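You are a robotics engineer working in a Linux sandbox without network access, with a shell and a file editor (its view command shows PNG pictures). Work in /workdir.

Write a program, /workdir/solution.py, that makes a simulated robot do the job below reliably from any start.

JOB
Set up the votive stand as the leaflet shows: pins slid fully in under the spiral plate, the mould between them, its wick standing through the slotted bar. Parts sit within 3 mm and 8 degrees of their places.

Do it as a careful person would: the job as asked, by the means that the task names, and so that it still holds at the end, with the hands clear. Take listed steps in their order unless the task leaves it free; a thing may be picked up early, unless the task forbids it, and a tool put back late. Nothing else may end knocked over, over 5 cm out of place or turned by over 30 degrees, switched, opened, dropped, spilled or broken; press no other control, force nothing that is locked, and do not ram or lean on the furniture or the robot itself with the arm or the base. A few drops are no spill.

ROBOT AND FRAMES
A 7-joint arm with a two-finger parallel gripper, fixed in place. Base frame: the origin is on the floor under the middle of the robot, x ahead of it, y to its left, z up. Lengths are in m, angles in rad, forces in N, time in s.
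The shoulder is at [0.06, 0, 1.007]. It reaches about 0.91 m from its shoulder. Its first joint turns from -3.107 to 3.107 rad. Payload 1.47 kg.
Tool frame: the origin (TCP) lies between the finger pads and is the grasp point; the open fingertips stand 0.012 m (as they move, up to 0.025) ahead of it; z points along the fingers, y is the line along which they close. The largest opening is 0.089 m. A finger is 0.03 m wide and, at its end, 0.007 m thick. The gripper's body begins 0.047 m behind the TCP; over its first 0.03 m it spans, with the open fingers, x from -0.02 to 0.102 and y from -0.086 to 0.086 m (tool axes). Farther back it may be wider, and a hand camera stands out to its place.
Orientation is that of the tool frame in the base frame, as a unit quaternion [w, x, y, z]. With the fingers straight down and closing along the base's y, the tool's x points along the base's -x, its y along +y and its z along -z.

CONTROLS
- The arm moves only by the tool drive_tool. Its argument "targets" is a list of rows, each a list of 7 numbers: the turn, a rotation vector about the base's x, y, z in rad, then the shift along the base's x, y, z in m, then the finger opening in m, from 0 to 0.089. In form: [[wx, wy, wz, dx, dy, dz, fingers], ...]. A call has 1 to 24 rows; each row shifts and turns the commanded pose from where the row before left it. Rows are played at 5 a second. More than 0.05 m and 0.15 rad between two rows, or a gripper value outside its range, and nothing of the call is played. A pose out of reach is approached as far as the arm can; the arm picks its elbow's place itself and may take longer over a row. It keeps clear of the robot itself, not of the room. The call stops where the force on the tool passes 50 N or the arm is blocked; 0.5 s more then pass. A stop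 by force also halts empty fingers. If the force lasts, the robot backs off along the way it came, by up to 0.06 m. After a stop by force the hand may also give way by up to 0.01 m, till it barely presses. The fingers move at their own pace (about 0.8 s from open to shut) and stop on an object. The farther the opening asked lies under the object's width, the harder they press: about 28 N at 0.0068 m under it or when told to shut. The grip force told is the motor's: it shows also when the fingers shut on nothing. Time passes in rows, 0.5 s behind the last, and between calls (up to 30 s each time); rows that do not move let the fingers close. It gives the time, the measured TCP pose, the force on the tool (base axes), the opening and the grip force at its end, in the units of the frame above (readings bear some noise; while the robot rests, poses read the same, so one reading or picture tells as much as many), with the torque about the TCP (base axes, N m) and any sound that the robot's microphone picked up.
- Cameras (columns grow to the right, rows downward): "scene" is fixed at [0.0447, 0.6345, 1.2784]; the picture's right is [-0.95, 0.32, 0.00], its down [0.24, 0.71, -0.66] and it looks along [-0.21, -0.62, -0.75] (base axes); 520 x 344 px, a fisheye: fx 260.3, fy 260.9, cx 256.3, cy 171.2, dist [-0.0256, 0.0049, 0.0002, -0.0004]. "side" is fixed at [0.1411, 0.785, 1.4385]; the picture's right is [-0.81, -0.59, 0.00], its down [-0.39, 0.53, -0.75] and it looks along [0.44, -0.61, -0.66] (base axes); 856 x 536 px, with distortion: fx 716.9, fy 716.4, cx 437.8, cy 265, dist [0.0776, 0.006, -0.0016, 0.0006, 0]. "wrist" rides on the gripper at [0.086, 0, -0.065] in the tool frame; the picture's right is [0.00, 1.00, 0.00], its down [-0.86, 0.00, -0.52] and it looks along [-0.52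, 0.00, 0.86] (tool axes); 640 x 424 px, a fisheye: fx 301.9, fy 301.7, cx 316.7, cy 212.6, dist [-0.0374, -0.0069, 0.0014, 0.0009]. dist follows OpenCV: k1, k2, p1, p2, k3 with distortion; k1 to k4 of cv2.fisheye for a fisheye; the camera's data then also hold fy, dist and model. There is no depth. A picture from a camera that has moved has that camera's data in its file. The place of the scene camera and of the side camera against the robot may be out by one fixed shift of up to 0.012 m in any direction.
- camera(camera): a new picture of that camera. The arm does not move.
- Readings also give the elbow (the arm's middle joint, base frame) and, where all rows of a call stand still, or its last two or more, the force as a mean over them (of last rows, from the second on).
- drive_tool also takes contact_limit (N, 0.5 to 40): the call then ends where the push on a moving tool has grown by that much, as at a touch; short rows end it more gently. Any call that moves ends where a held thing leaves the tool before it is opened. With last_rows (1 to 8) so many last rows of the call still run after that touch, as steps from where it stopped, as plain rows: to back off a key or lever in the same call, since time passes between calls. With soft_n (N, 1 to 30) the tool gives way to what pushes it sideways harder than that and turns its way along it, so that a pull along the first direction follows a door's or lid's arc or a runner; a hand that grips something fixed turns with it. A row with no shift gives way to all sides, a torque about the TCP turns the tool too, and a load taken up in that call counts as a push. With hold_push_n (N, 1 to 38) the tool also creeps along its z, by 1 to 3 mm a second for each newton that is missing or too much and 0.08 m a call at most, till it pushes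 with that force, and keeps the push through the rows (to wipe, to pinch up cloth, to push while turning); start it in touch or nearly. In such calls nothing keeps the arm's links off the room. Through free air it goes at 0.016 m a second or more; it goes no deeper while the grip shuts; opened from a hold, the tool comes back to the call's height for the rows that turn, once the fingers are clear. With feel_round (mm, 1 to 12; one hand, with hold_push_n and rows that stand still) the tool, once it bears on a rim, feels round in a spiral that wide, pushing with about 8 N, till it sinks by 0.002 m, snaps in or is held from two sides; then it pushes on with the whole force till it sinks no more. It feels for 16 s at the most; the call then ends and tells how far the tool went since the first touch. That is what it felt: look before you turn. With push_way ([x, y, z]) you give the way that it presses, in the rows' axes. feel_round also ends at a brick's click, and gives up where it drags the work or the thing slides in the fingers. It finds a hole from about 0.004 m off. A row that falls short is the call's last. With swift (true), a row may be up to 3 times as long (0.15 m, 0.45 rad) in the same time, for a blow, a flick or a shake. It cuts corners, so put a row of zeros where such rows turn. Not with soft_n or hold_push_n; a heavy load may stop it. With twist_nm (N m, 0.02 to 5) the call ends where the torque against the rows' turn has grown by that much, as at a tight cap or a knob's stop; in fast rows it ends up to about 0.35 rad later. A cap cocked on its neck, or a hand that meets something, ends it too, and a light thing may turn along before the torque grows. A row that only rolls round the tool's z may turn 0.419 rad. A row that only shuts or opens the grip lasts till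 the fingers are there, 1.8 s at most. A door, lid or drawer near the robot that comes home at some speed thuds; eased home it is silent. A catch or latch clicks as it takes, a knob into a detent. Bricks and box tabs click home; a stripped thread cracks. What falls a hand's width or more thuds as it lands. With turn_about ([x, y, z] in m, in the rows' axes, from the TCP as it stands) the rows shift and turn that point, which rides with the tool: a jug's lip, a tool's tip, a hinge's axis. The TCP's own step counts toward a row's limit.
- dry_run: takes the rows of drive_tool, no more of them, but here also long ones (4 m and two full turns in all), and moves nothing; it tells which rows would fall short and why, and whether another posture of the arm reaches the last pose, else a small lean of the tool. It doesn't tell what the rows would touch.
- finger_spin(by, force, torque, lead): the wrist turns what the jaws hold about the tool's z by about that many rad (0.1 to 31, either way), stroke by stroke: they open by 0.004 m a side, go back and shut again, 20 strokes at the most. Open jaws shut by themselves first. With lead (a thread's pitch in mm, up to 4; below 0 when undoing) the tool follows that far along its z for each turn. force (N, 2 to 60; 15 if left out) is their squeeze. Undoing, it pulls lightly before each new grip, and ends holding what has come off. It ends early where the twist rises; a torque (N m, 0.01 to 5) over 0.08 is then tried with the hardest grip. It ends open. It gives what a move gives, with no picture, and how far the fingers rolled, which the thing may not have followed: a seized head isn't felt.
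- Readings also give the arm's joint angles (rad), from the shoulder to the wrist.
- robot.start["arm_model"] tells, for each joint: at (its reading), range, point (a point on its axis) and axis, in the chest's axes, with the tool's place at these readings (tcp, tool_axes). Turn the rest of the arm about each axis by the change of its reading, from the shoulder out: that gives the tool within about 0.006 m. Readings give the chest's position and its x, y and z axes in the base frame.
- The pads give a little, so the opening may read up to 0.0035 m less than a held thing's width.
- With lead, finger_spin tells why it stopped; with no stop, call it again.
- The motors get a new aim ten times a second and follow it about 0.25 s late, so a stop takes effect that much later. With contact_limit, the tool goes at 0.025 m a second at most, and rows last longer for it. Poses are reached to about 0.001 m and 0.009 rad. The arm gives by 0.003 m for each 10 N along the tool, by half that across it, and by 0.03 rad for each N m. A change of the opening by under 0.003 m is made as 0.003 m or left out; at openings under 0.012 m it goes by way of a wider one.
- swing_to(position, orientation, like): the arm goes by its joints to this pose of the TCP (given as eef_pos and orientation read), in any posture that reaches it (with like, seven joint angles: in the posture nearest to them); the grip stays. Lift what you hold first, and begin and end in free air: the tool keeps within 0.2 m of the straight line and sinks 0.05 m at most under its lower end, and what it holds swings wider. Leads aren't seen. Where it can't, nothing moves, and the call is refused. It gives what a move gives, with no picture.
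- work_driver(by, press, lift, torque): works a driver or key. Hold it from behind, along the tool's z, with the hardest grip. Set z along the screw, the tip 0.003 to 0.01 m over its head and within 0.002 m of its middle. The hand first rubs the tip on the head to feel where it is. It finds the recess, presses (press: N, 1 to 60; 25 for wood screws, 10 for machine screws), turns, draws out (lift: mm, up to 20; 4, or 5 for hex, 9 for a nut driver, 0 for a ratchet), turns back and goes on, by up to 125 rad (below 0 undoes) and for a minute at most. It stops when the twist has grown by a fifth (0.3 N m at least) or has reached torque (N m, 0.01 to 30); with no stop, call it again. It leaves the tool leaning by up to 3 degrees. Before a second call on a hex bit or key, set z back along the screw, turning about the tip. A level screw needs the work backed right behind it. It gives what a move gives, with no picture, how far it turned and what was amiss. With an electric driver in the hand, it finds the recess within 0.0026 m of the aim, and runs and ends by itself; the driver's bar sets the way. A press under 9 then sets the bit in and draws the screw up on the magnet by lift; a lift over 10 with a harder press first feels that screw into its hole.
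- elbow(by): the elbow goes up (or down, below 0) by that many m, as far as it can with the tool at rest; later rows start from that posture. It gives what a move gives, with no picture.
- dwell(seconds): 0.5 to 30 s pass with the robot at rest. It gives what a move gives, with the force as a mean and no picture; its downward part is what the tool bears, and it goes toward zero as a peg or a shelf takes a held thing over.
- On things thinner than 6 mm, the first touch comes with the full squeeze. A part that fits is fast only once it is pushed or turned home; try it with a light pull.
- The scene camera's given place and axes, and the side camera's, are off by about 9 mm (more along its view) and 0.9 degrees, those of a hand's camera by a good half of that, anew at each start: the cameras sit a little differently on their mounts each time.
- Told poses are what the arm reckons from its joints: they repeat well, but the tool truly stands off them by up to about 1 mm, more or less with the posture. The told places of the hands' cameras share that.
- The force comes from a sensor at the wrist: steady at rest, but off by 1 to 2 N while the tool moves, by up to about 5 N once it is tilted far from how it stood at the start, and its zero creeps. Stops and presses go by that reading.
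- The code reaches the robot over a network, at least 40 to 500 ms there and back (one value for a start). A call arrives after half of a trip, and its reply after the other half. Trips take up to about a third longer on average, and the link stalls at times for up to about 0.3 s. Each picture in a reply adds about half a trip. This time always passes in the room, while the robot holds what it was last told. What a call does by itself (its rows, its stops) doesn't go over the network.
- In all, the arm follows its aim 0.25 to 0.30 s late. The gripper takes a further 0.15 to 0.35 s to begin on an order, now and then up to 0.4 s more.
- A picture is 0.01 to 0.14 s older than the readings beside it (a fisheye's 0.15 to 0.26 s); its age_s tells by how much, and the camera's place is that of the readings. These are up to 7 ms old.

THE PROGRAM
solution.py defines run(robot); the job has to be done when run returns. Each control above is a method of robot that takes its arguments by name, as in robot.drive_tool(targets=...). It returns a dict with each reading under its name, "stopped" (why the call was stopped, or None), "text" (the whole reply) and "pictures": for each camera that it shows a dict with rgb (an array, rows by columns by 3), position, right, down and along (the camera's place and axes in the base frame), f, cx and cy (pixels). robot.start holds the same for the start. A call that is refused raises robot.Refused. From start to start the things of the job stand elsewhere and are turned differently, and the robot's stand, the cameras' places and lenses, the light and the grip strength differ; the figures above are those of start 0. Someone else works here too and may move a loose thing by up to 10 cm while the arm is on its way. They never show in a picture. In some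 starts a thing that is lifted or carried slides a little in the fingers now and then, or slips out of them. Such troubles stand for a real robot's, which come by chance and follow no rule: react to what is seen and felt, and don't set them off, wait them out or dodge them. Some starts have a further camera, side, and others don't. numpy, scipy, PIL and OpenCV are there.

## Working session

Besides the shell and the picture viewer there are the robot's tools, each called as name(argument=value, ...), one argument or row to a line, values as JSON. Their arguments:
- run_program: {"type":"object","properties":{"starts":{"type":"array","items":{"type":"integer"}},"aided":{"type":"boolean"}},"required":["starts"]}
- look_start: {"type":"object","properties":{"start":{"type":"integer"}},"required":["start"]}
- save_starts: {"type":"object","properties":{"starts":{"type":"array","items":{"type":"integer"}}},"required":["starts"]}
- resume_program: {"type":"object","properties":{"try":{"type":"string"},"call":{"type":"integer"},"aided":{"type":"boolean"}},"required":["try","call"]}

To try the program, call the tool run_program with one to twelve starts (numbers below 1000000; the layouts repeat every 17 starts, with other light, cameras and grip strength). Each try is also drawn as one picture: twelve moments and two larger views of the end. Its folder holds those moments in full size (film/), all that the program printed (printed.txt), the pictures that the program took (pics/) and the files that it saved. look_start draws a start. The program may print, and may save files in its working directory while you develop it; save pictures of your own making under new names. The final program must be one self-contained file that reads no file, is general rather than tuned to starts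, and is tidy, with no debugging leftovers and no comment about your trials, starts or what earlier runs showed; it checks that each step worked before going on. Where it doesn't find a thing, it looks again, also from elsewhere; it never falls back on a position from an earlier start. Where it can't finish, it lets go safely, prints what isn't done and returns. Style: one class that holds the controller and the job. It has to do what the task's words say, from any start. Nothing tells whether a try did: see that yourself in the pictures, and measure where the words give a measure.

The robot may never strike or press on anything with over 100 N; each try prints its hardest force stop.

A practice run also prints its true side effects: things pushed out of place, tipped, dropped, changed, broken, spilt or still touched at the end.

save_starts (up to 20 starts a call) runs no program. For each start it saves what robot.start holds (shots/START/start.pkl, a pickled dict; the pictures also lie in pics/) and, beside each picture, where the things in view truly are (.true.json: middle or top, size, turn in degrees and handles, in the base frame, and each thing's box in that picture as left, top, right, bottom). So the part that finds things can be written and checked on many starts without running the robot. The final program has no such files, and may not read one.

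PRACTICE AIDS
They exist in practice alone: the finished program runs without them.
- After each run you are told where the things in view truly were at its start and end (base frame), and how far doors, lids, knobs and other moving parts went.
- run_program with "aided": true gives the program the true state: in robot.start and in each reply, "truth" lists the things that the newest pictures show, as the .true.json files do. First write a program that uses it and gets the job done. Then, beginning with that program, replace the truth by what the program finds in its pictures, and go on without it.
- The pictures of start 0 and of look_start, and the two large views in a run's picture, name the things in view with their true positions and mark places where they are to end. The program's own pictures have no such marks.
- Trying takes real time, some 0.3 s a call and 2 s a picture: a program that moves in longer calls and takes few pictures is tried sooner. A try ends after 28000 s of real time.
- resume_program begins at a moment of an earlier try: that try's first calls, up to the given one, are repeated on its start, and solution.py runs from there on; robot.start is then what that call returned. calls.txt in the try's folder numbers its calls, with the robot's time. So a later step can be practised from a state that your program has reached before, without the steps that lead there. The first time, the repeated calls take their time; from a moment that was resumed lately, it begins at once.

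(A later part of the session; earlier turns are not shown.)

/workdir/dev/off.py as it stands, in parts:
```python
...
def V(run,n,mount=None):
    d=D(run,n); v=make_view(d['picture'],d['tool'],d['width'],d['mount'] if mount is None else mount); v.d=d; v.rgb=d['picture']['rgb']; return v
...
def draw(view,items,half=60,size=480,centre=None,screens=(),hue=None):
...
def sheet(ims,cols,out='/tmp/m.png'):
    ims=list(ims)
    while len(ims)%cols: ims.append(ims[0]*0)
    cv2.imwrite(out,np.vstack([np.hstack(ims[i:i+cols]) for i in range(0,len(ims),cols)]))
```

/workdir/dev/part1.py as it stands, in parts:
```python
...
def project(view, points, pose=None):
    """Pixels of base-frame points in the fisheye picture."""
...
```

```bash
cd /workdir; cat dev/part2.py; echo ------; cat dev/debug.py; echo ------; cat dev/off.py; echo -----; cat dev/show.py
```

```text
# ---------------------------------------------------------------- the robot at work

def viewpoint(target, distance, heading, pitch):
    """The tool pose from which the camera looks at a point."""
    tool = frame(yaw=heading) @ pitched(pitch)
    return frame(*(target - apply(tool, CAMERA_SEAT + distance * CAMERA_AXIS))) @ tool


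def grasp_of(name, turn, pitch):
    """The tool's pose in the frame of a part that it holds."""
    part = PARTS[name]
    behind = part.depth * np.cos(np.radians(pitch)) - fingertip(part.width)
    aside = pitch / 3 - 7 if name == "pin" else 0       # brings a pin's foot into the camera's view
    return part.pinch @ frame(yaw=turn) @ pitched(pitch) @ frame(aside, 0, behind)


class VotiveStand:
    """The arm's controller and the job. A step that goes wrong raises RuntimeError and is tried anew."""

    def __init__(self, robot):
        self.robot = robot
        self.note(robot.start)
        self.opening = 22.0
        self.mount = np.eye(4)      # the camera's true pose in the frame that it is told to have
        self.base = None
        self.leaflet = []
        self.fixtures = {}          # the wick's holder and the bar's rest
        self.loose = []             # (name, pose) of the parts that wait on the bench
        self.built = {}             # step -> (name, pose) of the parts on the stand
        self.held = None            # name and pose in the tool frame of the part in the fingers

    # ------------------------------------------------------------ moving

    def note(self, reading):
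        self.reading = reading
        self.width = 1000 * reading["grip_width"]
        self.tool = frame(*(1000 * np.array(reading["eef_pos"])))
        self.tool[:3, :3] = Rotation.from_quat(np.roll(reading["orientation"], -1)).as_matrix()

    def drive(self, goal, pace=40.0, via=(), **limits):
        """Moves in straight lines to a tool pose, by whole millimetres; tells whether a touch ended the move."""
        goal = goal.copy()
        goal[:3, 3] = self.tool[:3, 3] + np.round(goal[:3, 3] - self.tool[:3, 3])
        rows, at = [], self.tool
        for start, end in itertools.pairwise([self.tool, *via, goal]):
            for pose in route(start, end, pace):
                turn = np.round(np.radians(turn_between(at, pose)), 4)
                shift = np.round(pose[:3, 3] - at[:3, 3], 1)
                rows.append([*turn.tolist(), *(shift / 1000).tolist(), self.opening / 1000])
                at = turned(frame(*shift) @ at, np.degrees(turn))
        for first in range(0, len(rows), 24):
            self.note(self.robot.drive_tool(targets=rows[first:first + 24], **limits))
            stopped = self.reading["stopped"]
            if stopped and (not limits or "left the tool" in stopped):
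                raise RuntimeError(f"the arm {stopped}")
            if stopped:
                return True
        return False

    def rise(self, height, pace=20.0):
        self.drive(frame(z=height) @ self.tool, pace)

    def set_fingers(self, opening):
        self.opening = opening
        self.note(self.robot.drive_tool(targets=[[0.0] * 6 + [opening / 1000]] * 2))

    def settle(self, goal, keys, slack=(1.0, 1.0, 5.0)):
        """Brings some points of the tool frame to where they are in the goal pose.

        The arm only stops on a grid, so slight leans make up for the fractions of a millimetre.
        slack tells how much less an error counts along the hand's heading, across it and in height.
        """
        wanted, axes = apply(goal, keys), frame(yaw=yaw_of(goal))[:3, :3]

        def misfit(tool):
            return np.sqrt(np.mean(np.sum(((apply(tool, keys) - wanted) @ axes / slack) ** 2, 1))
                           + 0.02 * np.sum(turn_between(tool, goal) ** 2))

        for attempt in range(12):
            options = []
            for extra in itertools.product((-1, 0, 1), repeat=3):
                turn = TURN_STEP * (np.round(turn_between(self.tool, goal) / TURN_STEP) + extra)
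                tool = turned(self.tool, turn)
                options.append(frame(*np.round((wanted - apply(tool, keys)).mean(0))) @ tool)
            best = min(options, key=misfit)
            if misfit(self.tool) < max(0.25, misfit(best) + 0.05) + 0.02 * attempt:
                break
            self.drive(best, 10.0)

    def obstacles(self, but=None):
        """Boxes round all that stands on the bench."""
        boxes = self.leaflet + sum(self.fixtures.values(), [])
        if self.base is not None:
            boxes = boxes + placed(self.base, PARTS["base"].solid)
        for name, pose in [*self.loose, *self.built.values()]:
            if pose is not but:
                boxes = boxes + placed(pose, PARTS[name].solid)
        return boxes

    def bench(self):
        top = BENCH if self.base is None else self.base[2, 3]
        return box((-2000, -2000, top - 500), (2000, 2000, top))

    def room(self, tool, opening, obstacles, load=()):
        """The gap that the hand and its load leave to some obstacles."""
        return clearance(placed(tool, hand_boxes(opening) + list(load)), obstacles)

    def travel(self, goal):
        """Goes up, across and down. An empty hand stays high; a load is lifted no higher than it has to be."""
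        load = placed(self.held.pose, PARTS[self.held.name].solid) if self.held else []
        pace, gap = (14.0, 8.0) if self.held else (40.0, 25.0)
        opening, obstacles = max(self.width, self.opening), self.obstacles() + [self.bench()]
        path = [self.tool, *route(self.tool, goal, pace)]
        ends = self.tool[2, 3], goal[2, 3]
        levels = np.full(len(path), min(ends) if self.held else max(*ends, BENCH + 130))
        for k, pose in enumerate(path):
            while self.room(at_height(pose, levels[k]), opening, obstacles, load) < gap:
                levels[k] += 2 if self.held else 10
        steps = np.r_[ends[0], np.maximum(levels[:-1], levels[1:]), ends[1]]
        steps = np.minimum(np.maximum.accumulate(steps), np.maximum.accumulate(steps[::-1])[::-1])
        stairs = [at_height(pose, level) for k, pose in enumerate(path) if abs(steps[k + 1] - steps[k]) > 0.5
                  for level in steps[k:k + 2]]
        self.drive(goal, pace, stairs)

    def unfold(self):
        """Goes to the first viewpoint with the elbow up and the wrist in the middle of its range."""
        goal = viewpoint([570, 230, BENCH], 350, 0, 36)
        turn = np.radians(azimuth(goal))
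        try:
            self.note(self.robot.swing_to(
                position=(goal[:3, 3] / 1000).tolist(),
                orientation=np.roll(Rotation.from_matrix(goal[:3, :3]).as_quat(), 1).tolist(),
                like=[turn, -0.2, 0.0, 2.2, 0.0, 0.6, turn]))
        except self.robot.Refused:
            self.drive(goal)
        self.set_fingers(self.opening)

    # ------------------------------------------------------------ seeing

    def look(self):
        self.note(self.robot.dwell(seconds=0.5))
        picture = self.robot.camera(camera="wrist")["pictures"]["wrist"]
        return make_view(picture, self.tool, self.width, self.mount)

    def look_from(self, tool):
        self.travel(tool)
        return self.look()

    def overview(self, shifts):
        """Pictures of the bench from high above some places round the base."""
        return [self.look_from(viewpoint(self.base[:3, 3] + [x, y, 0], 350, 0, 36)) for x, y in shifts]

    def find_base(self):
        for x, y in ((570, 230), (570, 0), (570, 430), (570, -200), (680, 200), (450, 200)):
            view = self.look_from(viewpoint([x, y, BENCH], 350, 0, 36))
            for guess in candidates("base", bench_map(view, BENCH + BASE_TOP, [])):
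                pose, _ = locate([view], "base", frame(z=BENCH) @ guess, 10)
                fitted, support = refine([view], "base", pose, [3, 3, 8, 0, 0, 3])
                if support > 0.6:
                    self.base = fitted @ frame(yaw=-90 * np.round((yaw_of(fitted) + 90) / 90))
                    return
        raise RuntimeError("the base is not in sight")

    def calibrate(self):
        """Finds how the camera sits on the hand, and the base's true pose, from all sides of the base."""
        views = self.overview(OVERVIEWS[0])
        self.leaflet = find_leaflet(views, self.base)
        for turn, pitch in ((0, 31), (100, 31), (100, 0), (0, 0), (-100, 0), (-100, 31)):
            tool = viewpoint(self.base[:3, 3], 235, azimuth(self.base) + turn, pitch)
            if in_reach(tool) and self.room(tool, self.opening, self.obstacles()) > 25:
                views.append(self.look_from(tool))
        seen = []
        for view in views:
            pose, _ = search([view], "base", [self.base], 18, 1.5)
            pose, support = refine([view], "base", pose, [5, 5, 8, 1, 1, 3])
            if support > 0.6:
                seen.append((view, find_edges(view, "base", pose, [], 1.5)[0]))
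        if len(seen) < 5:
            raise RuntimeError("the base is too unclear to calibrate on")

        def errors(v):
            base, mount = self.base @ frame(*v[6:10]), offset(v[:6])
            return np.concatenate([edge_errors(view, edges, base, view.told @ mount) for view, edges in seen]) + v[10]

        values = np.zeros(11)
        for scale in (20, 2, 0.5):
            values = solve(errors, values, [5, 5, 5, 1, 1, 1, 10, 10, 10, 3, 0.2], scale)
        if np.median(np.abs(errors(values))) > 0.6:
            raise RuntimeError("the pictures of the base disagree")
        self.mount, self.base = offset(values[:6]), self.base @ frame(*values[6:10])
        for view in views:
            view.pose = view.told @ self.mount
        self.leaflet = find_leaflet(views[:2], self.base)

    def find_loose(self, views, name, count):
        """The likeliest upright parts of one kind that the views show off the stand."""
        bench = self.base[2, 3]
        charts, levels, radius = {
            "pin": ([5], [0], 6), "plate": ([5], [0], 10), "mould": ([25], [0], 10),
            "wick": ([11, 42], [4, 0], 28), "bar": ([12], [BAR_REST, 0], 12)}[name]
        others = placed(self.base, PARTS["base"].solid) + sum(self.fixtures.values(), [])
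        found = []
        for view, chart in itertools.product(views, charts):
            for guess in candidates(name, bench_map(view, bench + chart, self.leaflet)):
                if apart(guess, self.base) > 400 or any(apart(guess, pose) < 15 for pose, _ in found):
                    continue
                if name == "pin" and clearance(placed(frame(z=bench) @ guess, [FOOT]), self.obstacles()) < 0:
                    continue
                pose, support = max((locate(views, name, frame(z=bench + level) @ guess, radius, self.leaflet)
                                     for level in levels), key=lambda fit: fit[1])
                if support > 0.5 and all(apart(pose, other) > 12 for other, _ in found):
                    found.append((pose, support))
        return [pose for pose, _ in sorted(found, key=lambda fit: -fit[1])[:count]]

    def survey(self, wanted):
        """Finds the parts that are still to be fitted, looking from more places while one is missing."""
        views, missing = [], [name for step, name in STEPS.items() if step not in self.built]
        for shifts in OVERVIEWS:
            views += self.overview(shifts)
            self.loose = []
            for name in dict.fromkeys(reversed(missing)):
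                poses = self.find_loose(views, name, missing.count(name))
                self.loose += [(name, pose) for pose in poses]
                if poses and name in FIXTURES and poses[0][2, 3] > self.base[2, 3] + 1:
                    self.fixtures.setdefault(name, placed(poses[0], FIXTURES[name]))
            if len(self.loose) == len(missing):
                break
        poses = [pose for name, pose in self.loose if name == wanted]
        if not poses:
            raise RuntimeError(f"no upright {wanted} is in sight")
        return min(poses, key=lambda pose: apart(pose, self.base))

    def refit_base(self, view, screens):
        """The base as this view shows it, which takes out the arm's error in its present posture."""
        pose, support = refine([view], "base", self.base, [1, 1, 0, 0, 0, 0.3], screens, reaches=(3, 1.5))
        return pose if support > 0.4 else self.base

    def track(self, view):
        """Measures how the held part lies in the fingers."""
        name, part = self.held.name, PARTS[self.held.name]
        pose = self.tool @ self.held.pose
        axes = frame(*(pose @ part.pinch)[:3, 3], yaw_of(self.tool))
        spread = {"pin": [1, 0.6, 0.3, 0.3, 1, 4], "plate": [1, 1, 1, 1, 2, 1], "mould": [1, 0.6, 0.5, 0.5, 1, 0],
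                  "wick": [1, 0.6, 0.3, 0.5, 1, 0.5], "bar": [1, 0.6, 0.5, 1, 2, 1]}[name]
        pose, support = refine([view], name, pose, spread, axes=axes, reaches=(6, 3, 1.5))
        if support < 0.4 and name != "pin":
            raise RuntimeError(f"the {name} is not in the fingers as it was taken")
        self.held.pose = inv(self.tool) @ pose

    # ------------------------------------------------------------ taking and putting

    def plan(self, name, pose, place):
        """Chooses how to hold a part, and which of the equal turns of its place to bring it to."""
        part, obstacles = PARTS[name], self.obstacles(but=pose)
        turns = {"pin": range(0, 360, 15), "mould": range(0, 360, 15)}.get(name, (0, 180))
        pitches = {"pin": (0, 10, 20, 30, 40), "mould": (0, 10, 20, 30, 40), "wick": (15, 25), "bar": (0,)}
        options = []
        for turn, pitch in itertools.product(turns, pitches.get(name, (0, 10, 20))):
            grasp = grasp_of(name, turn, pitch)

            def cost(at, opening):
                tool = at @ grasp
                if not (in_reach(tool) and in_reach(frame(z=70) @ tool)):
                    return np.inf
                gap = self.room(tool, opening, obstacles)
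                return np.inf if gap < 2 else 40 / min(gap, 15) + (twist(tool) / 130) ** 4

            taking = cost(pose, part.gape) + pitch / 5 + (20 if name == "plate" and turn else 0)
            if np.isfinite(taking):
                for spin in range(0, 360, part.period or 15):
                    askew = abs(wrap(turn + spin, 180)) if name == "pin" else 0
                    if askew <= 45:
                        at = place @ frame(yaw=spin)
                        swing = abs(twist(at @ grasp) - twist(pose @ grasp))
                        options.append((taking + cost(at, part.width + 10) + askew / 3 + swing / 30,
                                        grasp, frame(yaw=spin)))
        best = min(options, key=lambda option: option[0], default=(np.inf,))
        if not np.isfinite(best[0]):
            raise RuntimeError(f"there is no room to take the {name}")
        return best[1:]

    def take(self, name, pose, grasp):
        """Picks a part up, looking at it again on the way down."""
        part = PARTS[name]
        spread = [2, 2, 0, 0, 0, 8 if part.period else 0]
        screens = self.obstacles(but=pose) if name == "pin" else self.leaflet
        self.set_fingers(part.gape)
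        views = [self.look_from(frame(z=50) @ pose @ grasp)]
        seen, _ = search(views, name, [pose], 6, 1, screens)
        seen, support = refine(views, name, seen, spread, screens)
        if support < 0.5:
            raise RuntimeError(f"the {name} is no longer where it was")
        self.loose = [entry for entry in self.loose if entry[1] is not pose]
        self.drive(frame(z=2 * part.depth + 8) @ seen @ grasp, 15.0)
        seen, support = refine([self.look()], name, seen, spread, screens)
        if support < 0.5:
            raise RuntimeError(f"the {name} is no longer where it was")
        self.settle(frame(z=2 * part.depth + 4) @ seen @ grasp, apply(inv(grasp), part.pinch[None, :3, 3]), (3, 1.5, 5))
        if self.drive(frame(z=(seen @ grasp)[2, 3] - self.tool[2, 3]) @ self.tool, 3.0, contact_limit=4):
            raise RuntimeError(f"the fingers met something at the {name}")
        self.set_fingers(max(0.0, part.width - 8))
        if not part.width - 4.5 < self.width < part.width + 2.5:
            raise RuntimeError(f"the fingers missed the {name}")
        self.held = SimpleNamespace(name=name, pose=inv(self.tool) @ seen)
        self.rise(18 if name == "wick" else 9, 5.0)
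        self.track(self.look())

    def hover(self, place, along=1.0):
        """Holds the part at a pose, as exactly as the arm can."""
        keys = apply(self.held.pose, PARTS[self.held.name].keys)
        self.settle(place @ inv(self.held.pose), keys, (along, 1.0, 5.0))

    def height(self):
        """How high the held part's underside is over the bench."""
        return (self.tool @ self.held.pose)[2, 3] - self.base[2, 3]

    def lower(self, height, force=2.5, pace=1.0):
        """Lowers the held part until it touches, or its underside is at a height; tells whether it touched."""
        return self.drive(frame(z=height - self.height()) @ self.tool, pace, contact_limit=force)

    def let_go(self):
        self.set_fingers(PARTS[self.held.name].width + 10)
        self.held = None
        self.rise(30, 8.0)

    def approach(self, place, height):
        """Carries the part to a height over its place on the base; returns that place as seen from there."""
        self.travel(frame(z=height) @ self.base @ place @ inv(self.held.pose))
        view = self.look()
        self.track(view)
        screens = placed(self.tool @ self.held.pose, PARTS[self.held.name].solid)
        for name, pose in self.built.values():
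            screens += placed(pose, PARTS[name].solid)
        return self.refit_base(view, screens) @ place

    def put_pin(self, place):
        """Sets a pin into its slot a little way out, then slides it in to the slot's end."""
        seat = self.approach(frame(*(4 * unit(place[:3, 3] * [1, 1, 0]))) @ place, 13)
        outward = unit((seat - self.base)[:3, 3] * [1, 1, 0])
        across = np.cross([0, 0, 1], outward)
        for aside in (0, 0.6, -0.6, 1.2, -1.2):
            self.hover(frame(*(aside * across + [0, 0, 9])) @ seat, 3.0)
            if self.lower(SLOT_FLOOR - 4) and self.height() < BASE_TOP - 1.5:
                if self.drive(frame(*(-8 * outward)) @ self.tool, 0.5, contact_limit=3):
                    return frame(*(-4 * outward)) @ seat
            self.rise(BASE_TOP + 3 - self.height(), 5.0)
        raise RuntimeError("the pin does not go into its slot")

    def put_plate(self, place):
        seat = self.approach(place, 36)
        self.hover(frame(z=29) @ seat)
        self.lower(BASE_TOP - 3, 3)
        if self.height() > BASE_TOP + 3:
            raise RuntimeError("the plate does not go down over the pins")
        return seat

    def put_mould(self, place):
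        seat = self.approach(place, 30)
        self.hover(frame(z=24) @ seat)
        self.lower(BASE_TOP + PLATE_THICKNESS - 3, 3)
        if self.height() > BASE_TOP + PLATE_THICKNESS + 3:
            raise RuntimeError("the mould does not go down between the pins")
        return seat

    def put_wick(self, place):
        seat = self.approach(place, 56)
        self.hover(frame(z=10) @ seat)
        self.lower(BASE_TOP + PLATE_THICKNESS - 2, 2)
        return seat

    def put_bar(self, place):
        seat = self.approach(place, 42)
        self.hover(frame(z=36) @ seat)
        self.lower(BASE_TOP + PLATE_THICKNESS + MOULD_HEIGHT - 3, 1.5)
        return seat

    # ------------------------------------------------------------ the job

    def fit(self, step):
        name = STEPS[step]
        pose = self.survey(name)
        grasp, spin = self.plan(name, pose, self.base @ PLACES[step])
        self.take(name, pose, grasp)
        seat = getattr(self, "put_" + name)(PLACES[step] @ spin)
        self.look()
        self.let_go()
        self.built[step] = (name, seat)
        self.look()

    def run(self):
        self.unfold()
        self.find_base()
        self.calibrate()
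        for step in STEPS:
            self.fit(step)
        self.overview([(-45, 0)])


OVERVIEWS = (((-60, -70), (-60, 150)), ((-160, 240), (-160, -160)), ((40, -160), (40, 240)))
STEPS = {"first pin": "pin", "second pin": "pin", "third pin": "pin", "fourth pin": "pin",
         "plate": "plate", "mould": "mould", "wick": "wick", "bar": "bar"}
PLACES = {**{step: frame(yaw=yaw) @ frame(PIN_HOME, 0, SLOT_FLOOR) for step, yaw in zip(STEPS, (0, 90, 270, 180))},
          "plate": frame(z=BASE_TOP, yaw=-1), "mould": frame(z=BASE_TOP + PLATE_THICKNESS),
          "wick": frame(z=BASE_TOP + PLATE_THICKNESS + MOULD_FLOOR),
          "bar": frame(z=BASE_TOP + PLATE_THICKNESS + MOULD_HEIGHT)}
FIXTURES = {"wick": [box((-27, -17, -4), (27, 17, 9))],
            "bar": [box((side * 24, -14, -BAR_REST), (side * 38, 14, 0)) for side in (1, -1)]}


def run(robot):
    VotiveStand(robot).run()
------


# ================================================================ DEV ONLY
import pickle as _pk, time as _tm, traceback as _tb, functools as _ft
_S = SimpleNamespace(n=0, job=None, depth=0)
def _p(pose):
    if pose is None: return 'None'
    return f"({pose[0,3]:.2f},{pose[1,3]:.2f},{pose[2,3]:.2f} yaw {yaw_of(pose):.1f} lean {min(lean_of(pose),180-lean_of(pose)):.1f})"
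def _log(*a): print(f"[{_S.job.reading['time']:6.1f}]", *a)
_look = VotiveStand.look
def _dlook(self):
    self.note(self.robot.dwell(seconds=0.5))
    o = self.robot.camera(camera="wrist"); picture = o["pictures"]["wrist"]
    _S.n += 1
    _pk.dump(dict(picture=picture, tool=self.tool, width=self.width, mount=self.mount, base=self.base, held=self.held and (self.held.name, self.held.pose), built=dict(self.built), loose=list(self.loose), leaflet=self.leaflet, fixtures=self.fixtures, truth=o.get('truth')), open(f'v{_S.n:03d}.pkl', 'wb'))
    _log('look', _S.n, _p(self.tool), 'w %.1f' % self.width, 'F', self.reading['ft_force'])
    v = make_view(picture, self.tool, self.width, self.mount); v.n = _S.n
    return v
VotiveStand.look = _dlook
_refine = refine
def refine(views, name, pose, *a, **k):
    r = _refine(views, name, pose, *a, **k)
    if _S.depth == 0: _log('   refine', name, [getattr(v, 'n', 0) for v in views], _p(pose), '->', _p(r[0]), 'support %.2f' % r[1])
    return r
def _wrap(name, show, quiet=False):
    f = getattr(VotiveStand, name)
    @_ft.wraps(f)
    def g(self, *a, **k):
        _S.depth += quiet; t = _tm.process_time()
        try: r = f(self, *a, **k)
        except RuntimeError as e:
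            _log('!!', name, 'raised', e); raise
        finally: _S.depth -= quiet
        m = show(self, r, *a, **k)
        if m is not None: _log(name, m, '(cpu %.1f)' % (_tm.process_time() - t) if _tm.process_time() - t > .5 else '')
        return r
    setattr(VotiveStand, name, g)
_wrap('drive', lambda s, r, goal, pace=40, via=(), **k: f"{k} -> {_p(s.tool)} miss {np.round(s.tool[:3,3]-goal[:3,3],1)} {(s.reading['stopped'] or '')[:50]} F {s.reading['ft_force']} w {s.width:.1f} {s.reading.get('sound','')}" if k or norm(s.tool[:3,3]-goal[:3,3]) > 2 else None)
_wrap('settle', lambda s, r, goal, keys, *a: f"miss {np.round((apply(s.tool,keys)-apply(goal,keys)).mean(0),2)} turn {np.round(turn_between(goal,s.tool),2)}")
_wrap('set_fingers', lambda s, r, o: f"{o} -> {s.width:.1f} force {s.reading['gripper_force']} F {s.reading['ft_force']}")
_wrap('calibrate', lambda s, r: f"mount {np.round(s.mount[:3,3],2)} {np.round(turn_between(np.eye(4),s.mount),2)} base {_p(s.base)}")
_wrap('find_loose', lambda s, r, *a: None, True)
_wrap('survey', lambda s, r, *a: ' '.join(n + _p(p) for n, p in s.loose) + ' leaflet ' + ' '.join(_p(m) for m, _ in s.leaflet))
_wrap('plan', lambda s, r, name, pose, place: f"{name} pick {_p(pose@r[0])} place {_p(place@r[1]@r[0])}")
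_wrap('lower', lambda s, r, *a, **k: f"touched {r} height {s.height():.2f}")
_wrap('unfold', lambda s, r: f"{s.reading['joint angles']}")
def run(robot):
    _S.job = job = VotiveStand(robot)
    try: job.run()
    except RuntimeError as e:
        print('ENDED', e)
        if job.held:
            near = job.tool @ job.held.pose; job.look()
            if 'left the tool' in str(e):
                job.held = None; job.set_fingers(40); job.rise(80)
                for turn in (-135, -45, 45, 135):
                    t = viewpoint([*near[:2, 3], job.base[2, 3] + 10], 225, azimuth(near) + turn, 0)
                    if in_reach(t): job.look_from(t)
    except Exception: print(_tb.format_exc()[-600:])
    print('cpu', _tm.process_time())
------
"""offline helpers: load saved dev views"""
import sys,pickle,types,numpy as np,cv2
_src=open('/workdir/dev/part1.py').read()+open('/workdir/dev/part2.py').read()
exec(_src,globals())
def D(run,n): 
    import glob
    d=glob.glob(f'/workdir/runs/{run:03d}_*' if isinstance(run,int) else f'/workdir/runs/{run[0]:03d}_start{run[1]}')[0]; return pickle.load(open(f'{d}/v{n:03d}.pkl','rb'))
def V(run,n,mount=None):
    d=D(run,n); v=make_view(d['picture'],d['tool'],d['width'],d['mount'] if mount is None else mount); v.d=d; v.rgb=d['picture']['rgb']; return v
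def J(run,n):
    d=D(run,n); j=VotiveStand.__new__(VotiveStand)
    for k in ('tool','width','mount','base','built','loose','leaflet','fixtures'): setattr(j,k,d[k])
    j.held=d['held'] and SimpleNamespace(name=d['held'][0],pose=d['held'][1]); j.opening=d['width']; return j
def P(pose): return f"({pose[0,3]:.2f},{pose[1,3]:.2f},{pose[2,3]:.2f} yaw {yaw_of(pose):.1f} lean {lean_of(pose):.1f})"
def draw(view,items,half=60,size=480,centre=None,screens=(),hue=None):
    c=project(view,items[0][1][:3,3][None])[0] if centre is None else np.array(centre,float)
    src=view.rgb if hue is None else np.dstack([np.clip(128+250*view.hues[hue],0,255).astype(np.uint8)]*3)
    k=size/(2*half); M=np.array([[k,0,size/2-k*c[0]],[0,k,size/2-k*c[1]]])
    im=cv2.warpAffine(np.ascontiguousarray(src[:,:,::-1]),M,(size,size),flags=cv2.INTER_CUBIC)
    for i,(name,pose) in enumerate(items):
        _,px,n=visible_outline(view,name,pose,screens)
        for p in px: cv2.circle(im,tuple(np.round(M@[*p,1]).astype(int).tolist()),1,[(0,255,0),(0,0,255),(255,0,255)][i%3],-1)
    return im
def sheet(ims,cols,out='/tmp/m.png'):
    ims=list(ims)
    while len(ims)%cols: ims.append(ims[0]*0)
    cv2.imwrite(out,np.vstack([np.hstack(ims[i:i+cols]) for i in range(0,len(ims),cols)]))
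-----
"""python3 dev/show.py rundir out cols size n[:u:v:half] ..."""
import sys,pickle,cv2,numpy as np
d,out,cols,size=sys.argv[1],sys.argv[2],int(sys.argv[3]),int(sys.argv[4]); ims=[]
for a in sys.argv[5:]:
    a=a.split(':'); dd=d
    if '/' in a[0]: dd,a[0]=a[0].rsplit('/',1); dd='/workdir/runs/'+dd
    im=pickle.load(open(f'{dd}/v{int(a[0]):03d}.pkl','rb'))['picture']['rgb']
    if len(a)>1:
        u,v,h=map(int,a[1:]); im=cv2.getRectSubPix(np.ascontiguousarray(im),(2*h,2*h*2//3),(u,v))
    im=cv2.resize(im,(size,size*2//3),interpolation=cv2.INTER_CUBIC)[:,:,::-1].copy()
    cv2.putText(im,a[0],(4,16),0,.6,(0,255,255),2); ims.append(im)
while len(ims)%cols: ims.append(ims[0]*0)
cv2.imwrite(out,np.vstack([np.hstack(ims[i:i+cols]) for i in range(0,len(ims),cols)]))
```

View /workdir/start0/pics/000_side.png

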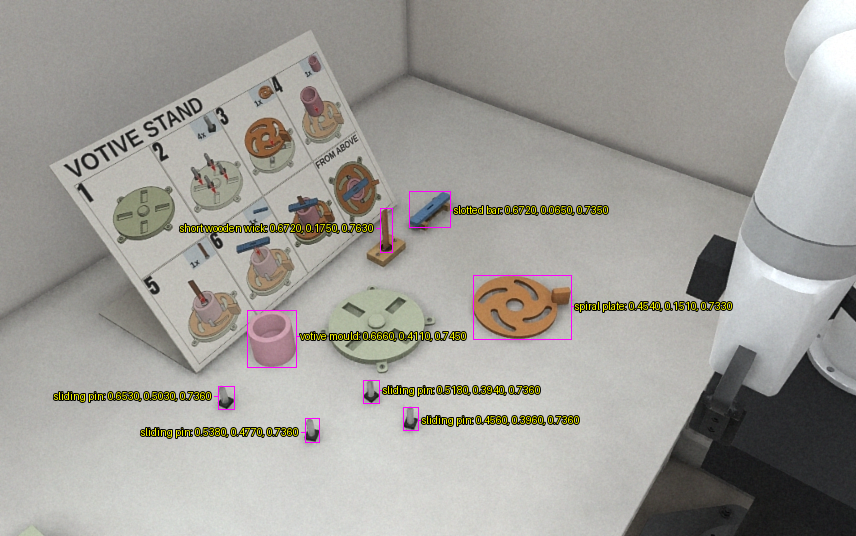

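```bash
cd /workdir; ls runs/009_start1 runs/009_start3 runs/009_start4 | head -150 | tr '\n' ' '; echo; tail -60 runs/009_start1/printed.txt | cut -c1-220; cat dev/layouts.py
```

```text
runs/009_start1: calls.txt film film.png pics printed.txt solution.py v001.pkl v002.pkl v003.pkl v004.pkl v005.pkl v006.pkl v007.pkl v008.pkl v009.pkl v010.pkl v011.pkl v012.pkl v013.pkl v014.pkl v015.pkl v016.pkl v017.pkl v018.pkl v019.pkl v020.pkl v021.pkl v022.pkl v023.pkl v024.pkl v025.pkl v026.pkl v027.pkl v028.pkl v029.pkl v030.pkl v031.pkl v032.pkl v033.pkl v034.pkl v035.pkl v036.pkl v037.pkl v038.pkl v039.pkl v040.pkl v041.pkl v042.pkl v043.pkl v044.pkl v045.pkl  runs/009_start3: calls.txt film film.png pics printed.txt solution.py v001.pkl v002.pkl v003.pkl v004.pkl v005.pkl v006.pkl v007.pkl v008.pkl v009.pkl v010.pkl v011.pkl v012.pkl v013.pkl v014.pkl v015.pkl v016.pkl v017.pkl v018.pkl v019.pkl v020.pkl v021.pkl v022.pkl v023.pkl v024.pkl v025.pkl v026.pkl v027.pkl v028.pkl v029.pkl v030.pkl v031.pkl v032.pkl v033.pkl v034.pkl v035.pkl v036.pkl v037.pkl v038.pkl v039.pkl v040.pkl v041.pkl v042.pkl v043.pkl v044.pkl v045.pkl v046.pkl v047.pkl v048.pkl v049.pkl v050.pkl v051.pkl v052.pkl v053.pkl  runs/009_start4: calls.txt film film.png pics printed.txt solution.py v001.pkl v002.pkl v003.pkl v004.pkl v005.pkl v006.pkl v007.pkl v008.pkl v009.pkl v010.pkl v011.pkl v012.pkl v013.pkl v014.pkl v015.pkl v016.pkl v017.pkl v018.pkl v019.pkl v020.pkl v021.pkl v022.pkl v023.pkl v024.pkl v025.pkl v026.pkl v027.pkl v028.pkl v029.pkl 
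[ 132.5] look 25 (627.20,301.00,790.40 yaw 178.5 lean 1.3) w 17.7 F [-0.1, 0.1, -0.2]
[ 141.1] look 26 (464.50,229.90,965.60 yaw -0.0 lean 35.9) w 17.7 F [0.8, -0.5, 0.0]
[ 144.0] look 27 (464.00,449.40,965.50 yaw -0.0 lean 36.0) w 17.7 F [0.7, -0.5, -0.1]
[ 144.0] survey bar(670.93,64.82,731.23 yaw 90.0 lean 0.0) wick(670.95,174.98,723.23 yaw -87.4 lean 0.0) mould(662.47,423.19,719.23 yaw 45.0 lean 0.0) plate(449.63,201.37,719.23 yaw -76.5 lean 0.0) pin(451.30,387.50,719.
[ 144.0] plan pin pick (420.12,316.39,758.00 yaw -27.4 lean 0.0) place (547.46,300.32,761.00 yaw -0.0 lean 0.0) 
[ 148.8] set_fingers 22.0 -> 21.6 force 0.0 F [0.7, -0.4, -0.1] 
[ 152.9] look 28 (420.60,316.80,808.40 yaw -27.4 lean 0.2) w 21.6 F [-0.1, 0.1, 0.0]
[ 152.9]    refine pin [28] (426.34,313.17,719.23 yaw -117.4 lean 0.0) -> (425.76,313.49,719.23 yaw -117.4 lean 0.0) support 1.00
[ 155.1] look 29 (419.40,316.40,784.50 yaw -27.4 lean 0.2) w 21.6 F [0.2, 0.1, -0.1]
[ 155.1]    refine pin [29] (425.76,313.49,719.23 yaw -117.4 lean 0.0) -> (425.72,313.43,719.23 yaw -117.5 lean 0.0) support 1.00
[ 157.6] settle miss [-0.07  0.1   0.04] turn [0.53 0.22 0.07] 
[ 159.8] drive {'contact_limit': 4} -> (419.80,316.80,758.10 yaw -27.4 lean 0.6) miss [0.3 0.2 0.1]  F [-0.1, 0.0, 0.0] w 21.6  
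[ 161.4] set_fingers 0.0 -> 8.0 force 23.9 F [-0.1, 0.1, 0.0] 
[ 163.5] look 30 (419.90,316.80,766.90 yaw -27.4 lean 0.6) w 8.0 F [0.1, 0.0, -0.1]
[ 163.5]    refine pin [30] (425.92,313.43,728.03 yaw -117.5 lean 0.0) -> (425.70,313.89,728.12 yaw -116.3 lean 0.4) support 1.00
[ 167.7] look 31 (543.00,300.30,773.50 yaw -1.1 lean 0.5) w 8.0 F [0.1, 0.0, -0.1]
[ 167.7]    refine pin [31] (549.79,300.31,734.77 yaw -90.0 lean 0.1) -> (549.78,300.31,734.84 yaw -90.4 lean 0.3) support 0.91
[ 167.7]    refine base [31] (585.96,300.29,719.23 yaw -90.0 lean 0.0) -> (586.00,299.69,719.23 yaw -90.0 lean 0.0) support 0.82
[ 170.2] settle miss [-0.42  0.11 -0.49] turn [0.   0.22 0.15] 
[ 173.0] drive {'contact_limit': 2.5} -> (543.40,300.20,761.00 yaw -0.6 lean 0.3) miss [0.1 0.4 4.1] stopped in row 11: the force on the tool changed b F [0.0, 0.0, 0.6] w 8.0  
[ 173.0] lower touched True height 3.11 
[ 175.9] drive {'contact_limit': 3} -> (546.70,300.10,761.00 yaw -0.6 lean 0.4) miss [-4.7 -0.2  0. ] stopped in row 11: the force on the tool changed b F [-1.0, 0.0, -0.2] w 8.0  
[ 176.9] look 32 (546.70,300.10,761.00 yaw -0.6 lean 0.4) w 8.0 F [-0.6, -0.2, -0.2]
[ 178.4] set_fingers 18.0 -> 17.7 force 0.0 F [0.1, -0.1, 0.0] 
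[ 180.9] look 33 (546.90,300.00,791.00 yaw -0.6 lean 0.4) w 17.7 F [0.2, 0.0, -0.1]
[ 184.9] look 34 (463.70,229.60,966.00 yaw -0.3 lean 36.3) w 17.7 F [0.8, -0.5, 0.0]
[ 187.9] look 35 (464.80,450.50,965.80 yaw 0.4 lean 36.2) w 17.7 F [0.8, -0.6, 0.1]
[ 187.9] survey bar(670.62,64.85,731.23 yaw 90.2 lean 0.0) wick(670.85,174.87,723.23 yaw -87.0 lean 0.0) mould(662.24,423.22,719.23 yaw 45.0 lean 0.0) plate(449.36,201.35,719.23 yaw -76.5 lean 0.0) pin(451.13,387.68,719.
[ 187.9] plan pin pick (451.19,394.68,758.00 yaw -90.5 lean 0.0) place (585.99,338.79,761.00 yaw -90.0 lean 0.0) 
[ 192.7] set_fingers 22.0 -> 21.6 force 0.0 F [0.8, -0.7, 0.2] 
[ 198.2] look 36 (451.80,394.90,808.80 yaw -90.6 lean 0.1) w 21.6 F [0.2, -0.1, -0.1]
[ 198.2]    refine pin [36] (452.13,387.68,719.23 yaw 179.5 lean 0.0) -> (451.73,387.96,719.23 yaw 179.8 lean 0.0) support 1.00
[ 200.4] look 37 (451.40,394.20,783.70 yaw -90.1 lean 0.1) w 21.6 F [0.1, -0.1, 0.0]
[ 200.4]    refine pin [37] (451.73,387.96,719.23 yaw 179.8 lean 0.0) -> (451.78,388.47,719.23 yaw -179.9 lean 0.0) support 1.00
[ 202.9] settle miss [-0.11 -0.17  0.1 ] turn [ 0.   -0.32  0.53] 
[ 205.1] drive {'contact_limit': 4} -> (451.60,395.90,757.80 yaw -89.4 lean 0.3) miss [ 0.1  0.6 -0.2]  F [0.0, 0.0, 0.0] w 21.6  
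[ 206.5] set_fingers 0.0 -> 8.0 force 23.8 F [0.1, 0.0, 0.0] 
[ 208.6] look 38 (451.70,395.90,766.90 yaw -89.4 lean 0.3) w 8.0 F [0.2, -0.1, -0.2]
[ 208.6]    refine pin [38] (451.98,388.47,728.33 yaw -179.9 lean 0.0) -> (451.74,388.55,728.40 yaw -179.6 lean 0.3) support 0.97
[ 213.2] look 39 (586.00,342.80,774.30 yaw -89.7 lean 0.7) w 8.0 F [0.1, 0.0, -0.2]
[ 213.2]    refine pin [39] (586.22,335.23,735.84 yaw -179.9 lean 0.3) -> (586.23,335.26,735.91 yaw -179.6 lean 0.4) support 1.00
[ 213.2]    refine base [39] (585.96,300.29,719.23 yaw -90.0 lean 0.0) -> (586.51,300.99,719.23 yaw -90.1 lean 0.0) support 0.74
[ 214.9] settle miss [ 0.21 -0.13  0.6 ] turn [ 0.12  0.35 -0.57] 
[ 217.8] drive {'contact_limit': 2.5} -> (586.60,343.90,760.90 yaw -90.7 lean 0.5) miss [-0.5 -0.1  4.3] stopped in row 11: the force on the tool changed b F [0.4, 0.1, 0.1] w 8.0  
[ 217.8] lower touched True height 3.30 
[ 220.4] drive {'contact_limit': 3} -> (586.70,341.30,760.80 yaw -90.6 lean 0.3) miss [ 0.2  5.4 -0.1] stopped in row 10: the force on the tool changed b F [0.3, 0.9, -0.1] w 8.0  
[ 221.4] look 40 (586.70,341.30,760.70 yaw -90.6 lean 0.3) w 8.0 F [0.1, 0.5, -0.2]
[ 222.9] set_fingers 18.0 -> 17.7 force 0.0 F [0.1, 0.1, -0.3] 
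[ 225.4] look 41 (586.50,341.20,790.30 yaw -90.6 lean 0.3) w 17.7 F [0.2, 0.0, -0.2]
[ 231.0] look 42 (464.50,230.60,965.50 yaw -0.2 lean 36.1) w 17.7 F [0.8, -0.5, 0.2]
[ 233.9] look 43 (464.50,450.00,964.80 yaw 0.2 lean 36.0) w 17.7 F [0.8, -0.7, 0.1]
[ 233.9] survey bar(670.75,65.03,731.23 yaw 90.0 lean 0.0) wick(670.77,175.02,723.23 yaw -86.8 lean 0.0) mould(662.03,423.20,719.23 yaw 45.0 lean 0.0) plate(449.34,201.47,719.23 yaw -76.5 lean 0.0) leaflet (831.54,306.36
[ 233.9] plan plate pick (447.10,137.51,753.09 yaw 88.0 lean 0.0) place (567.75,238.94,763.09 yaw 73.5 lean 0.0) 
[ 238.2] set_fingers 24.0 -> 23.6 force 0.1 F [0.7, -0.7, 0.1] 
[ 243.7] look 44 (447.50,138.50,803.50 yaw 87.9 lean 0.2) w 23.6 F [0.0, -0.2, 0.1]
[ 243.7]    refine plate [44] (450.34,200.47,719.23 yaw -76.5 lean 0.0) -> (450.80,200.70,719.23 yaw -76.7 lean 0.0) support 0.60
[ 245.8] look 45 (449.00,136.20,778.20 yaw 87.9 lean 0.2) w 23.6 F [0.1, -0.2, 0.0]
[ 245.8]    refine plate [45] (450.80,200.70,719.23 yaw -76.7 lean 0.0) -> (450.95,200.35,719.23 yaw -76.8 lean 0.0) support 0.43
ENDED the plate is no longer where it was
cpu 19.647591852
import json,glob,pickle,numpy as np
def layout(s):
    things=[]
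    for f in sorted(glob.glob(f'/workdir/shots/{s}/**/*.true.json',recursive=True)):
        for t in json.load(open(f))['things']:
            if not any(o['name']==t['name'] and np.allclose(o['centre'],t['centre'],atol=.003) for o in things): things.append(t)
    return things
if __name__=='__main__':
  for s in range(17):
    T=layout(s); out=[]
    for t in sorted(T,key=lambda t:t['name']):
        n={'sliding pin':'p','spiral plate':'PL','votive mould':'M','short wooden wick':'W','slotted bar':'B'}.get(t['name'],t['name'])
        out.append(f"{n}({t['centre'][0]*1000:.0f},{t['centre'][1]*1000:.0f},{t['yaw']:.0f})")
    print(s,' '.join(out))
```

```bash
cd /workdir; for r in 007_start14 008_start0 008_start1 008_start2 008_start3 009_start3 009_start4; do echo $r $(ls runs/$r/v*.pkl | wc -l) $(grep ENDED runs/$r/printed.txt | cut -c1-150); done; tail -22 runs/009_start3/printed.txt | cut -c1-200; tail -12 runs/009_start4/printed.txt | cut -c1-200; grep -n -B3 '!!' runs/008_start0/printed.txt runs/008_start2/printed.txt | cut -c1-250
```

```text
007_start14 0
008_start0 12
008_start1 42
008_start2 20
008_start3 25
009_start3 53 ENDED the fingers missed the mould
009_start4 60 ENDED the wick is no longer where it was
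[ 339.9]    refine plate [47] (586.48,249.00,765.93 yaw -91.3 lean 0.1) -> (585.79,249.14,766.13 yaw -91.3 lean 0.3) support 0.79
[ 339.9]    refine base [47] (586.60,249.60,719.06 yaw -90.0 lean 0.0) -> (586.60,249.60,719.06 yaw -90.0 lean 0.0) support 0.00
[ 344.4] settle miss [-0.06 -0.1  -0.07] turn [-0.09  0.23 -0.12] 
[ 352.5] drive {'contact_limit': 3} -> (568.20,188.70,763.60 yaw 72.9 lean 0.7) miss [0.1 0.5 4.1] stopped in row 7: the force on the tool changed by F [0.0, -0.1, 0.4] w 9.9  
[ 352.5] lower touched True height 11.13 
[ 353.9] look 48 (568.20,188.70,763.60 yaw 72.9 lean 0.7) w 9.9 F [0.0, -0.1, 0.2]
[ 356.4] set_fingers 20.0 -> 20.1 force 0.0 F [0.1, -0.2, 0.1] 
[ 359.7] look 49 (568.00,188.60,793.70 yaw 72.9 lean 0.7) w 20.1 F [0.1, -0.3, -0.1]
[ 366.5] look 50 (465.00,179.70,965.20 yaw 0.1 lean 36.0) w 20.1 F [0.3, -0.2, -0.1]
[ 370.9] look 51 (464.90,399.90,965.20 yaw 0.1 lean 36.0) w 20.1 F [0.4, -0.3, -0.1]
[ 370.9] survey bar(672.06,13.38,731.06 yaw 90.1 lean 0.0) wick(671.78,124.05,723.06 yaw -87.1 lean 0.0) mould(719.58,424.08,719.06 yaw 45.0 lean 0.0) leaflet (846.32,143.82,826.96 yaw -3.0 lean 30.0)
[ 370.9] plan mould pick (716.31,420.81,772.75 yaw 45.0 lean 20.0) place (583.33,246.33,787.75 yaw 45.0 lean 20.0) 
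[ 376.3] set_fingers 70.0 -> 70.3 force 0.1 F [0.3, -0.2, -0.1] 
[ 381.5] look 52 (716.30,420.30,823.40 yaw 44.9 lean 19.9) w 70.3 F [0.1, -0.4, -0.1]
[ 381.5]    refine mould [52] (719.58,424.08,719.06 yaw 45.0 lean 0.0) -> (719.78,424.45,719.06 yaw 45.0 lean 0.0) support 1.00
[ 385.2] look 53 (716.40,421.40,798.40 yaw 44.9 lean 19.9) w 70.3 F [0.5, -0.2, -0.1]
[ 385.2]    refine mould [53] (719.78,424.45,719.06 yaw 45.0 lean 0.0) -> (719.91,424.58,719.06 yaw 45.0 lean 0.0) support 0.99
[ 390.8] settle miss [-0.39  0.02  0.79] turn [ 0.24 -0.58 -0.36] 
[ 393.4] drive {'contact_limit': 4} -> (716.10,421.20,772.30 yaw 44.6 lean 20.6) miss [ 0.  -0.1 -0.5]  F [0.2, -0.1, -0.2] w 70.3  
[ 396.0] set_fingers 46.0 -> 49.0 force 12.3 F [0.1, -0.6, 2.3] 
ENDED the fingers missed the mould
cpu 23.772406602
[ 338.7] look 56 (634.90,199.10,789.80 yaw 44.7 lean 19.9) w 49.9 F [0.4, 0.1, 0.1]
[ 340.5] set_fingers 64.0 -> 63.5 force 0.1 F [0.3, 0.0, -0.1] 
[ 343.1] look 57 (634.70,199.40,819.40 yaw 44.7 lean 19.9) w 63.5 F [0.1, -0.2, -0.6]
[ 347.4] look 58 (514.90,130.10,965.50 yaw -0.0 lean 36.0) w 63.5 F [0.4, 0.2, -0.3]
[ 350.8] look 59 (514.30,349.80,965.80 yaw 0.2 lean 35.7) w 63.5 F [0.0, -0.3, -0.6]
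[ 350.8] survey bar(721.56,-34.77,731.21 yaw 90.4 lean 0.0) wick(721.19,75.60,723.21 yaw -86.3 lean 0.0) leaflet (937.51,172.56,827.11 yaw 0.0 lean 30.0) (cpu 2.0)
[ 350.8] plan wick pick (721.45,71.55,807.37 yaw 93.7 lean 15.0) place (636.41,196.50,822.37 yaw 90.0 lean 15.0) 
[ 354.8] set_fingers 16.0 -> 15.7 force 0.0 F [0.0, -0.3, -0.6] 
[ 360.1] look 60 (721.80,72.40,858.00 yaw 93.4 lean 15.3) w 15.7 F [0.2, -0.3, -0.2]
[ 360.1]    refine wick [60] (722.19,69.60,723.21 yaw -86.3 lean 0.0) -> (721.87,69.69,723.21 yaw -89.4 lean 0.0) support 0.44
ENDED the wick is no longer where it was
cpu 26.024830252
runs/008_start0/printed.txt-31-[  71.8] set_fingers 0.0 -> 8.2 force 28.3 F [0.1, 0.0, 0.4] 
runs/008_start0/printed.txt-32-[  74.5] look 12 (509.50,394.10,772.20 yaw -2.6 lean 0.6) w 8.2 F [0.0, 0.3, 0.1]
runs/008_start0/printed.txt-33-[  74.5]    refine pin [12] (516.37,394.35,733.35 yaw 177.5 lean 0.0) -> (516.16,393.83,733.38 yaw 176.4 lean 0.3) support 0.89
runs/008_start0/printed.txt:34:[  81.6] !! drive raised the arm stopped: stopped in row 24: the held thing left the tool; the commanded pose is now the measured one
--
runs/008_start2/printed.txt-57-[ 136.7] set_fingers 0.0 -> 7.9 force 27.5 F [0.0, 0.0, 0.2] 
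runs/008_start2/printed.txt-58-[ 139.5] look 20 (620.80,394.30,771.40 yaw 34.7 lean 0.6) w 7.9 F [-0.1, -0.1, -0.1]
runs/008_start2/printed.txt-59-[ 139.5]    refine pin [20] (626.37,398.51,732.88 yaw 124.6 lean 0.0) -> (626.24,398.52,732.88 yaw 124.5 lean 0.4) support 1.00
runs/008_start2/printed.txt:60:[ 144.2] !! drive raised the arm stopped: stopped in row 11: the held thing left the tool; the commanded pose is now the measured onels: cannot access 'runs/007_start14/v*.pkl': No such file or directory
```

```bash
cd /workdir; python3 dev/show.py runs/009_start4 /tmp/m.png 2 800 58 60 57 55; ls runs/008_start0/film runs/007_start14 runs/007_start14/film| head -50 | tr '\n' ' '
```

```text
runs/007_start14: calls.txt film film.png pics printed.txt solution.py  runs/007_start14/film: 00_0s.png 01_17s.png 02_28s.png 03_45s.png 04_56s.png 05_72s.png 06_84s.png 07_100s.png 08_112s.png 09_133s.png 10_147s.png 11_164s.png  runs/008_start0/film: 00_0s.png 01_6s.png 02_17s.png 03_22s.png 04_29s.png 05_41s.png 06_47s.png 07_58s.png 08_63s.png 09_70s.png 10_82s.png 11_82s.png 
```

View /tmp/m.png

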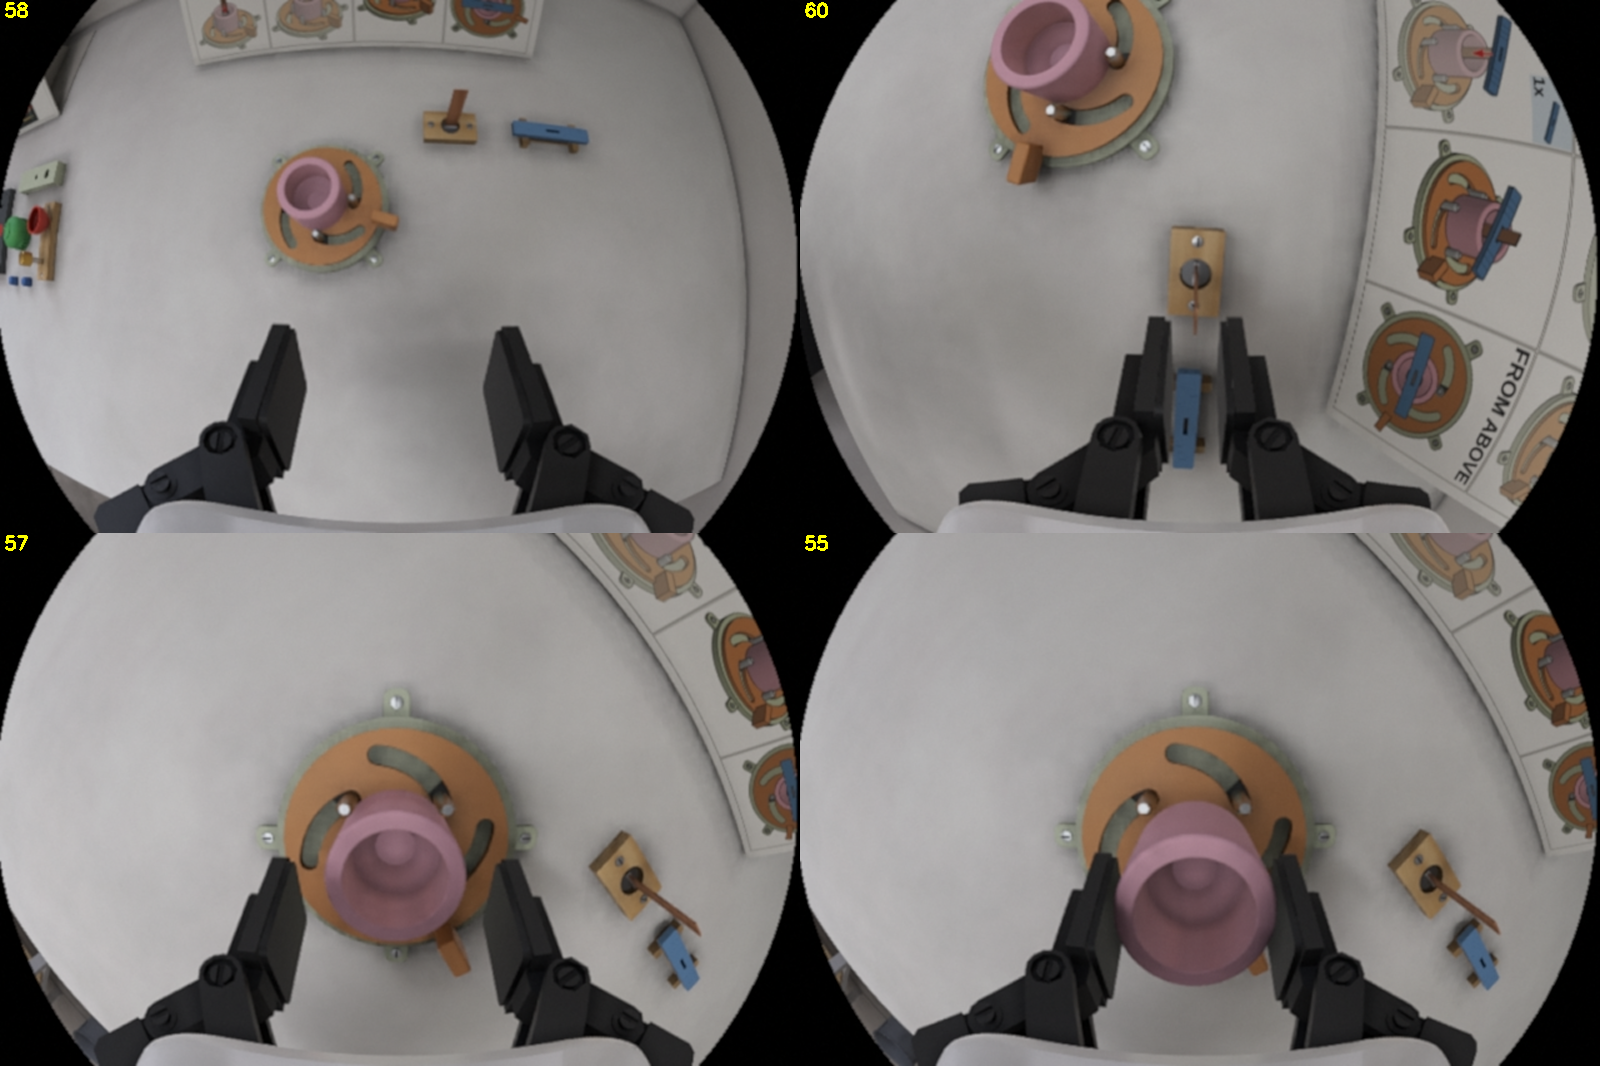

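```bash
cd /workdir; cat > /tmp/a.py <<'E'
import sys; sys.path.insert(0,'/workdir/dev')
from off import *
ims=[]
for run,n in (((9,1),41),((9,1),42),((9,3),41),((9,4),41)):
    v=V(run,n); c=project(v,v.d['base'][:3,3][None]+[0,0,15])[0]; h=75 if n==42 else 130
    r=v.rgb.astype(np.float32)
    sat=np.sqrt(v.hues['orange']**2+v.hues['green']**2/3)
    v.hues['sat']=3*sat-0.4; v.hues['l']=-v.hues['dark']*0.7-0.5
    ims+=[draw(v,[],h,400,c),draw(v,[],h,400,c,hue='sat'),draw(v,[],h,400,c,hue='l')]
sheet([ims[i] for i in (0,3,6,9,1,4,7,10,2,5,8,11)],4)
E
python3 /tmp/a.py
```

```text
(no output)
```

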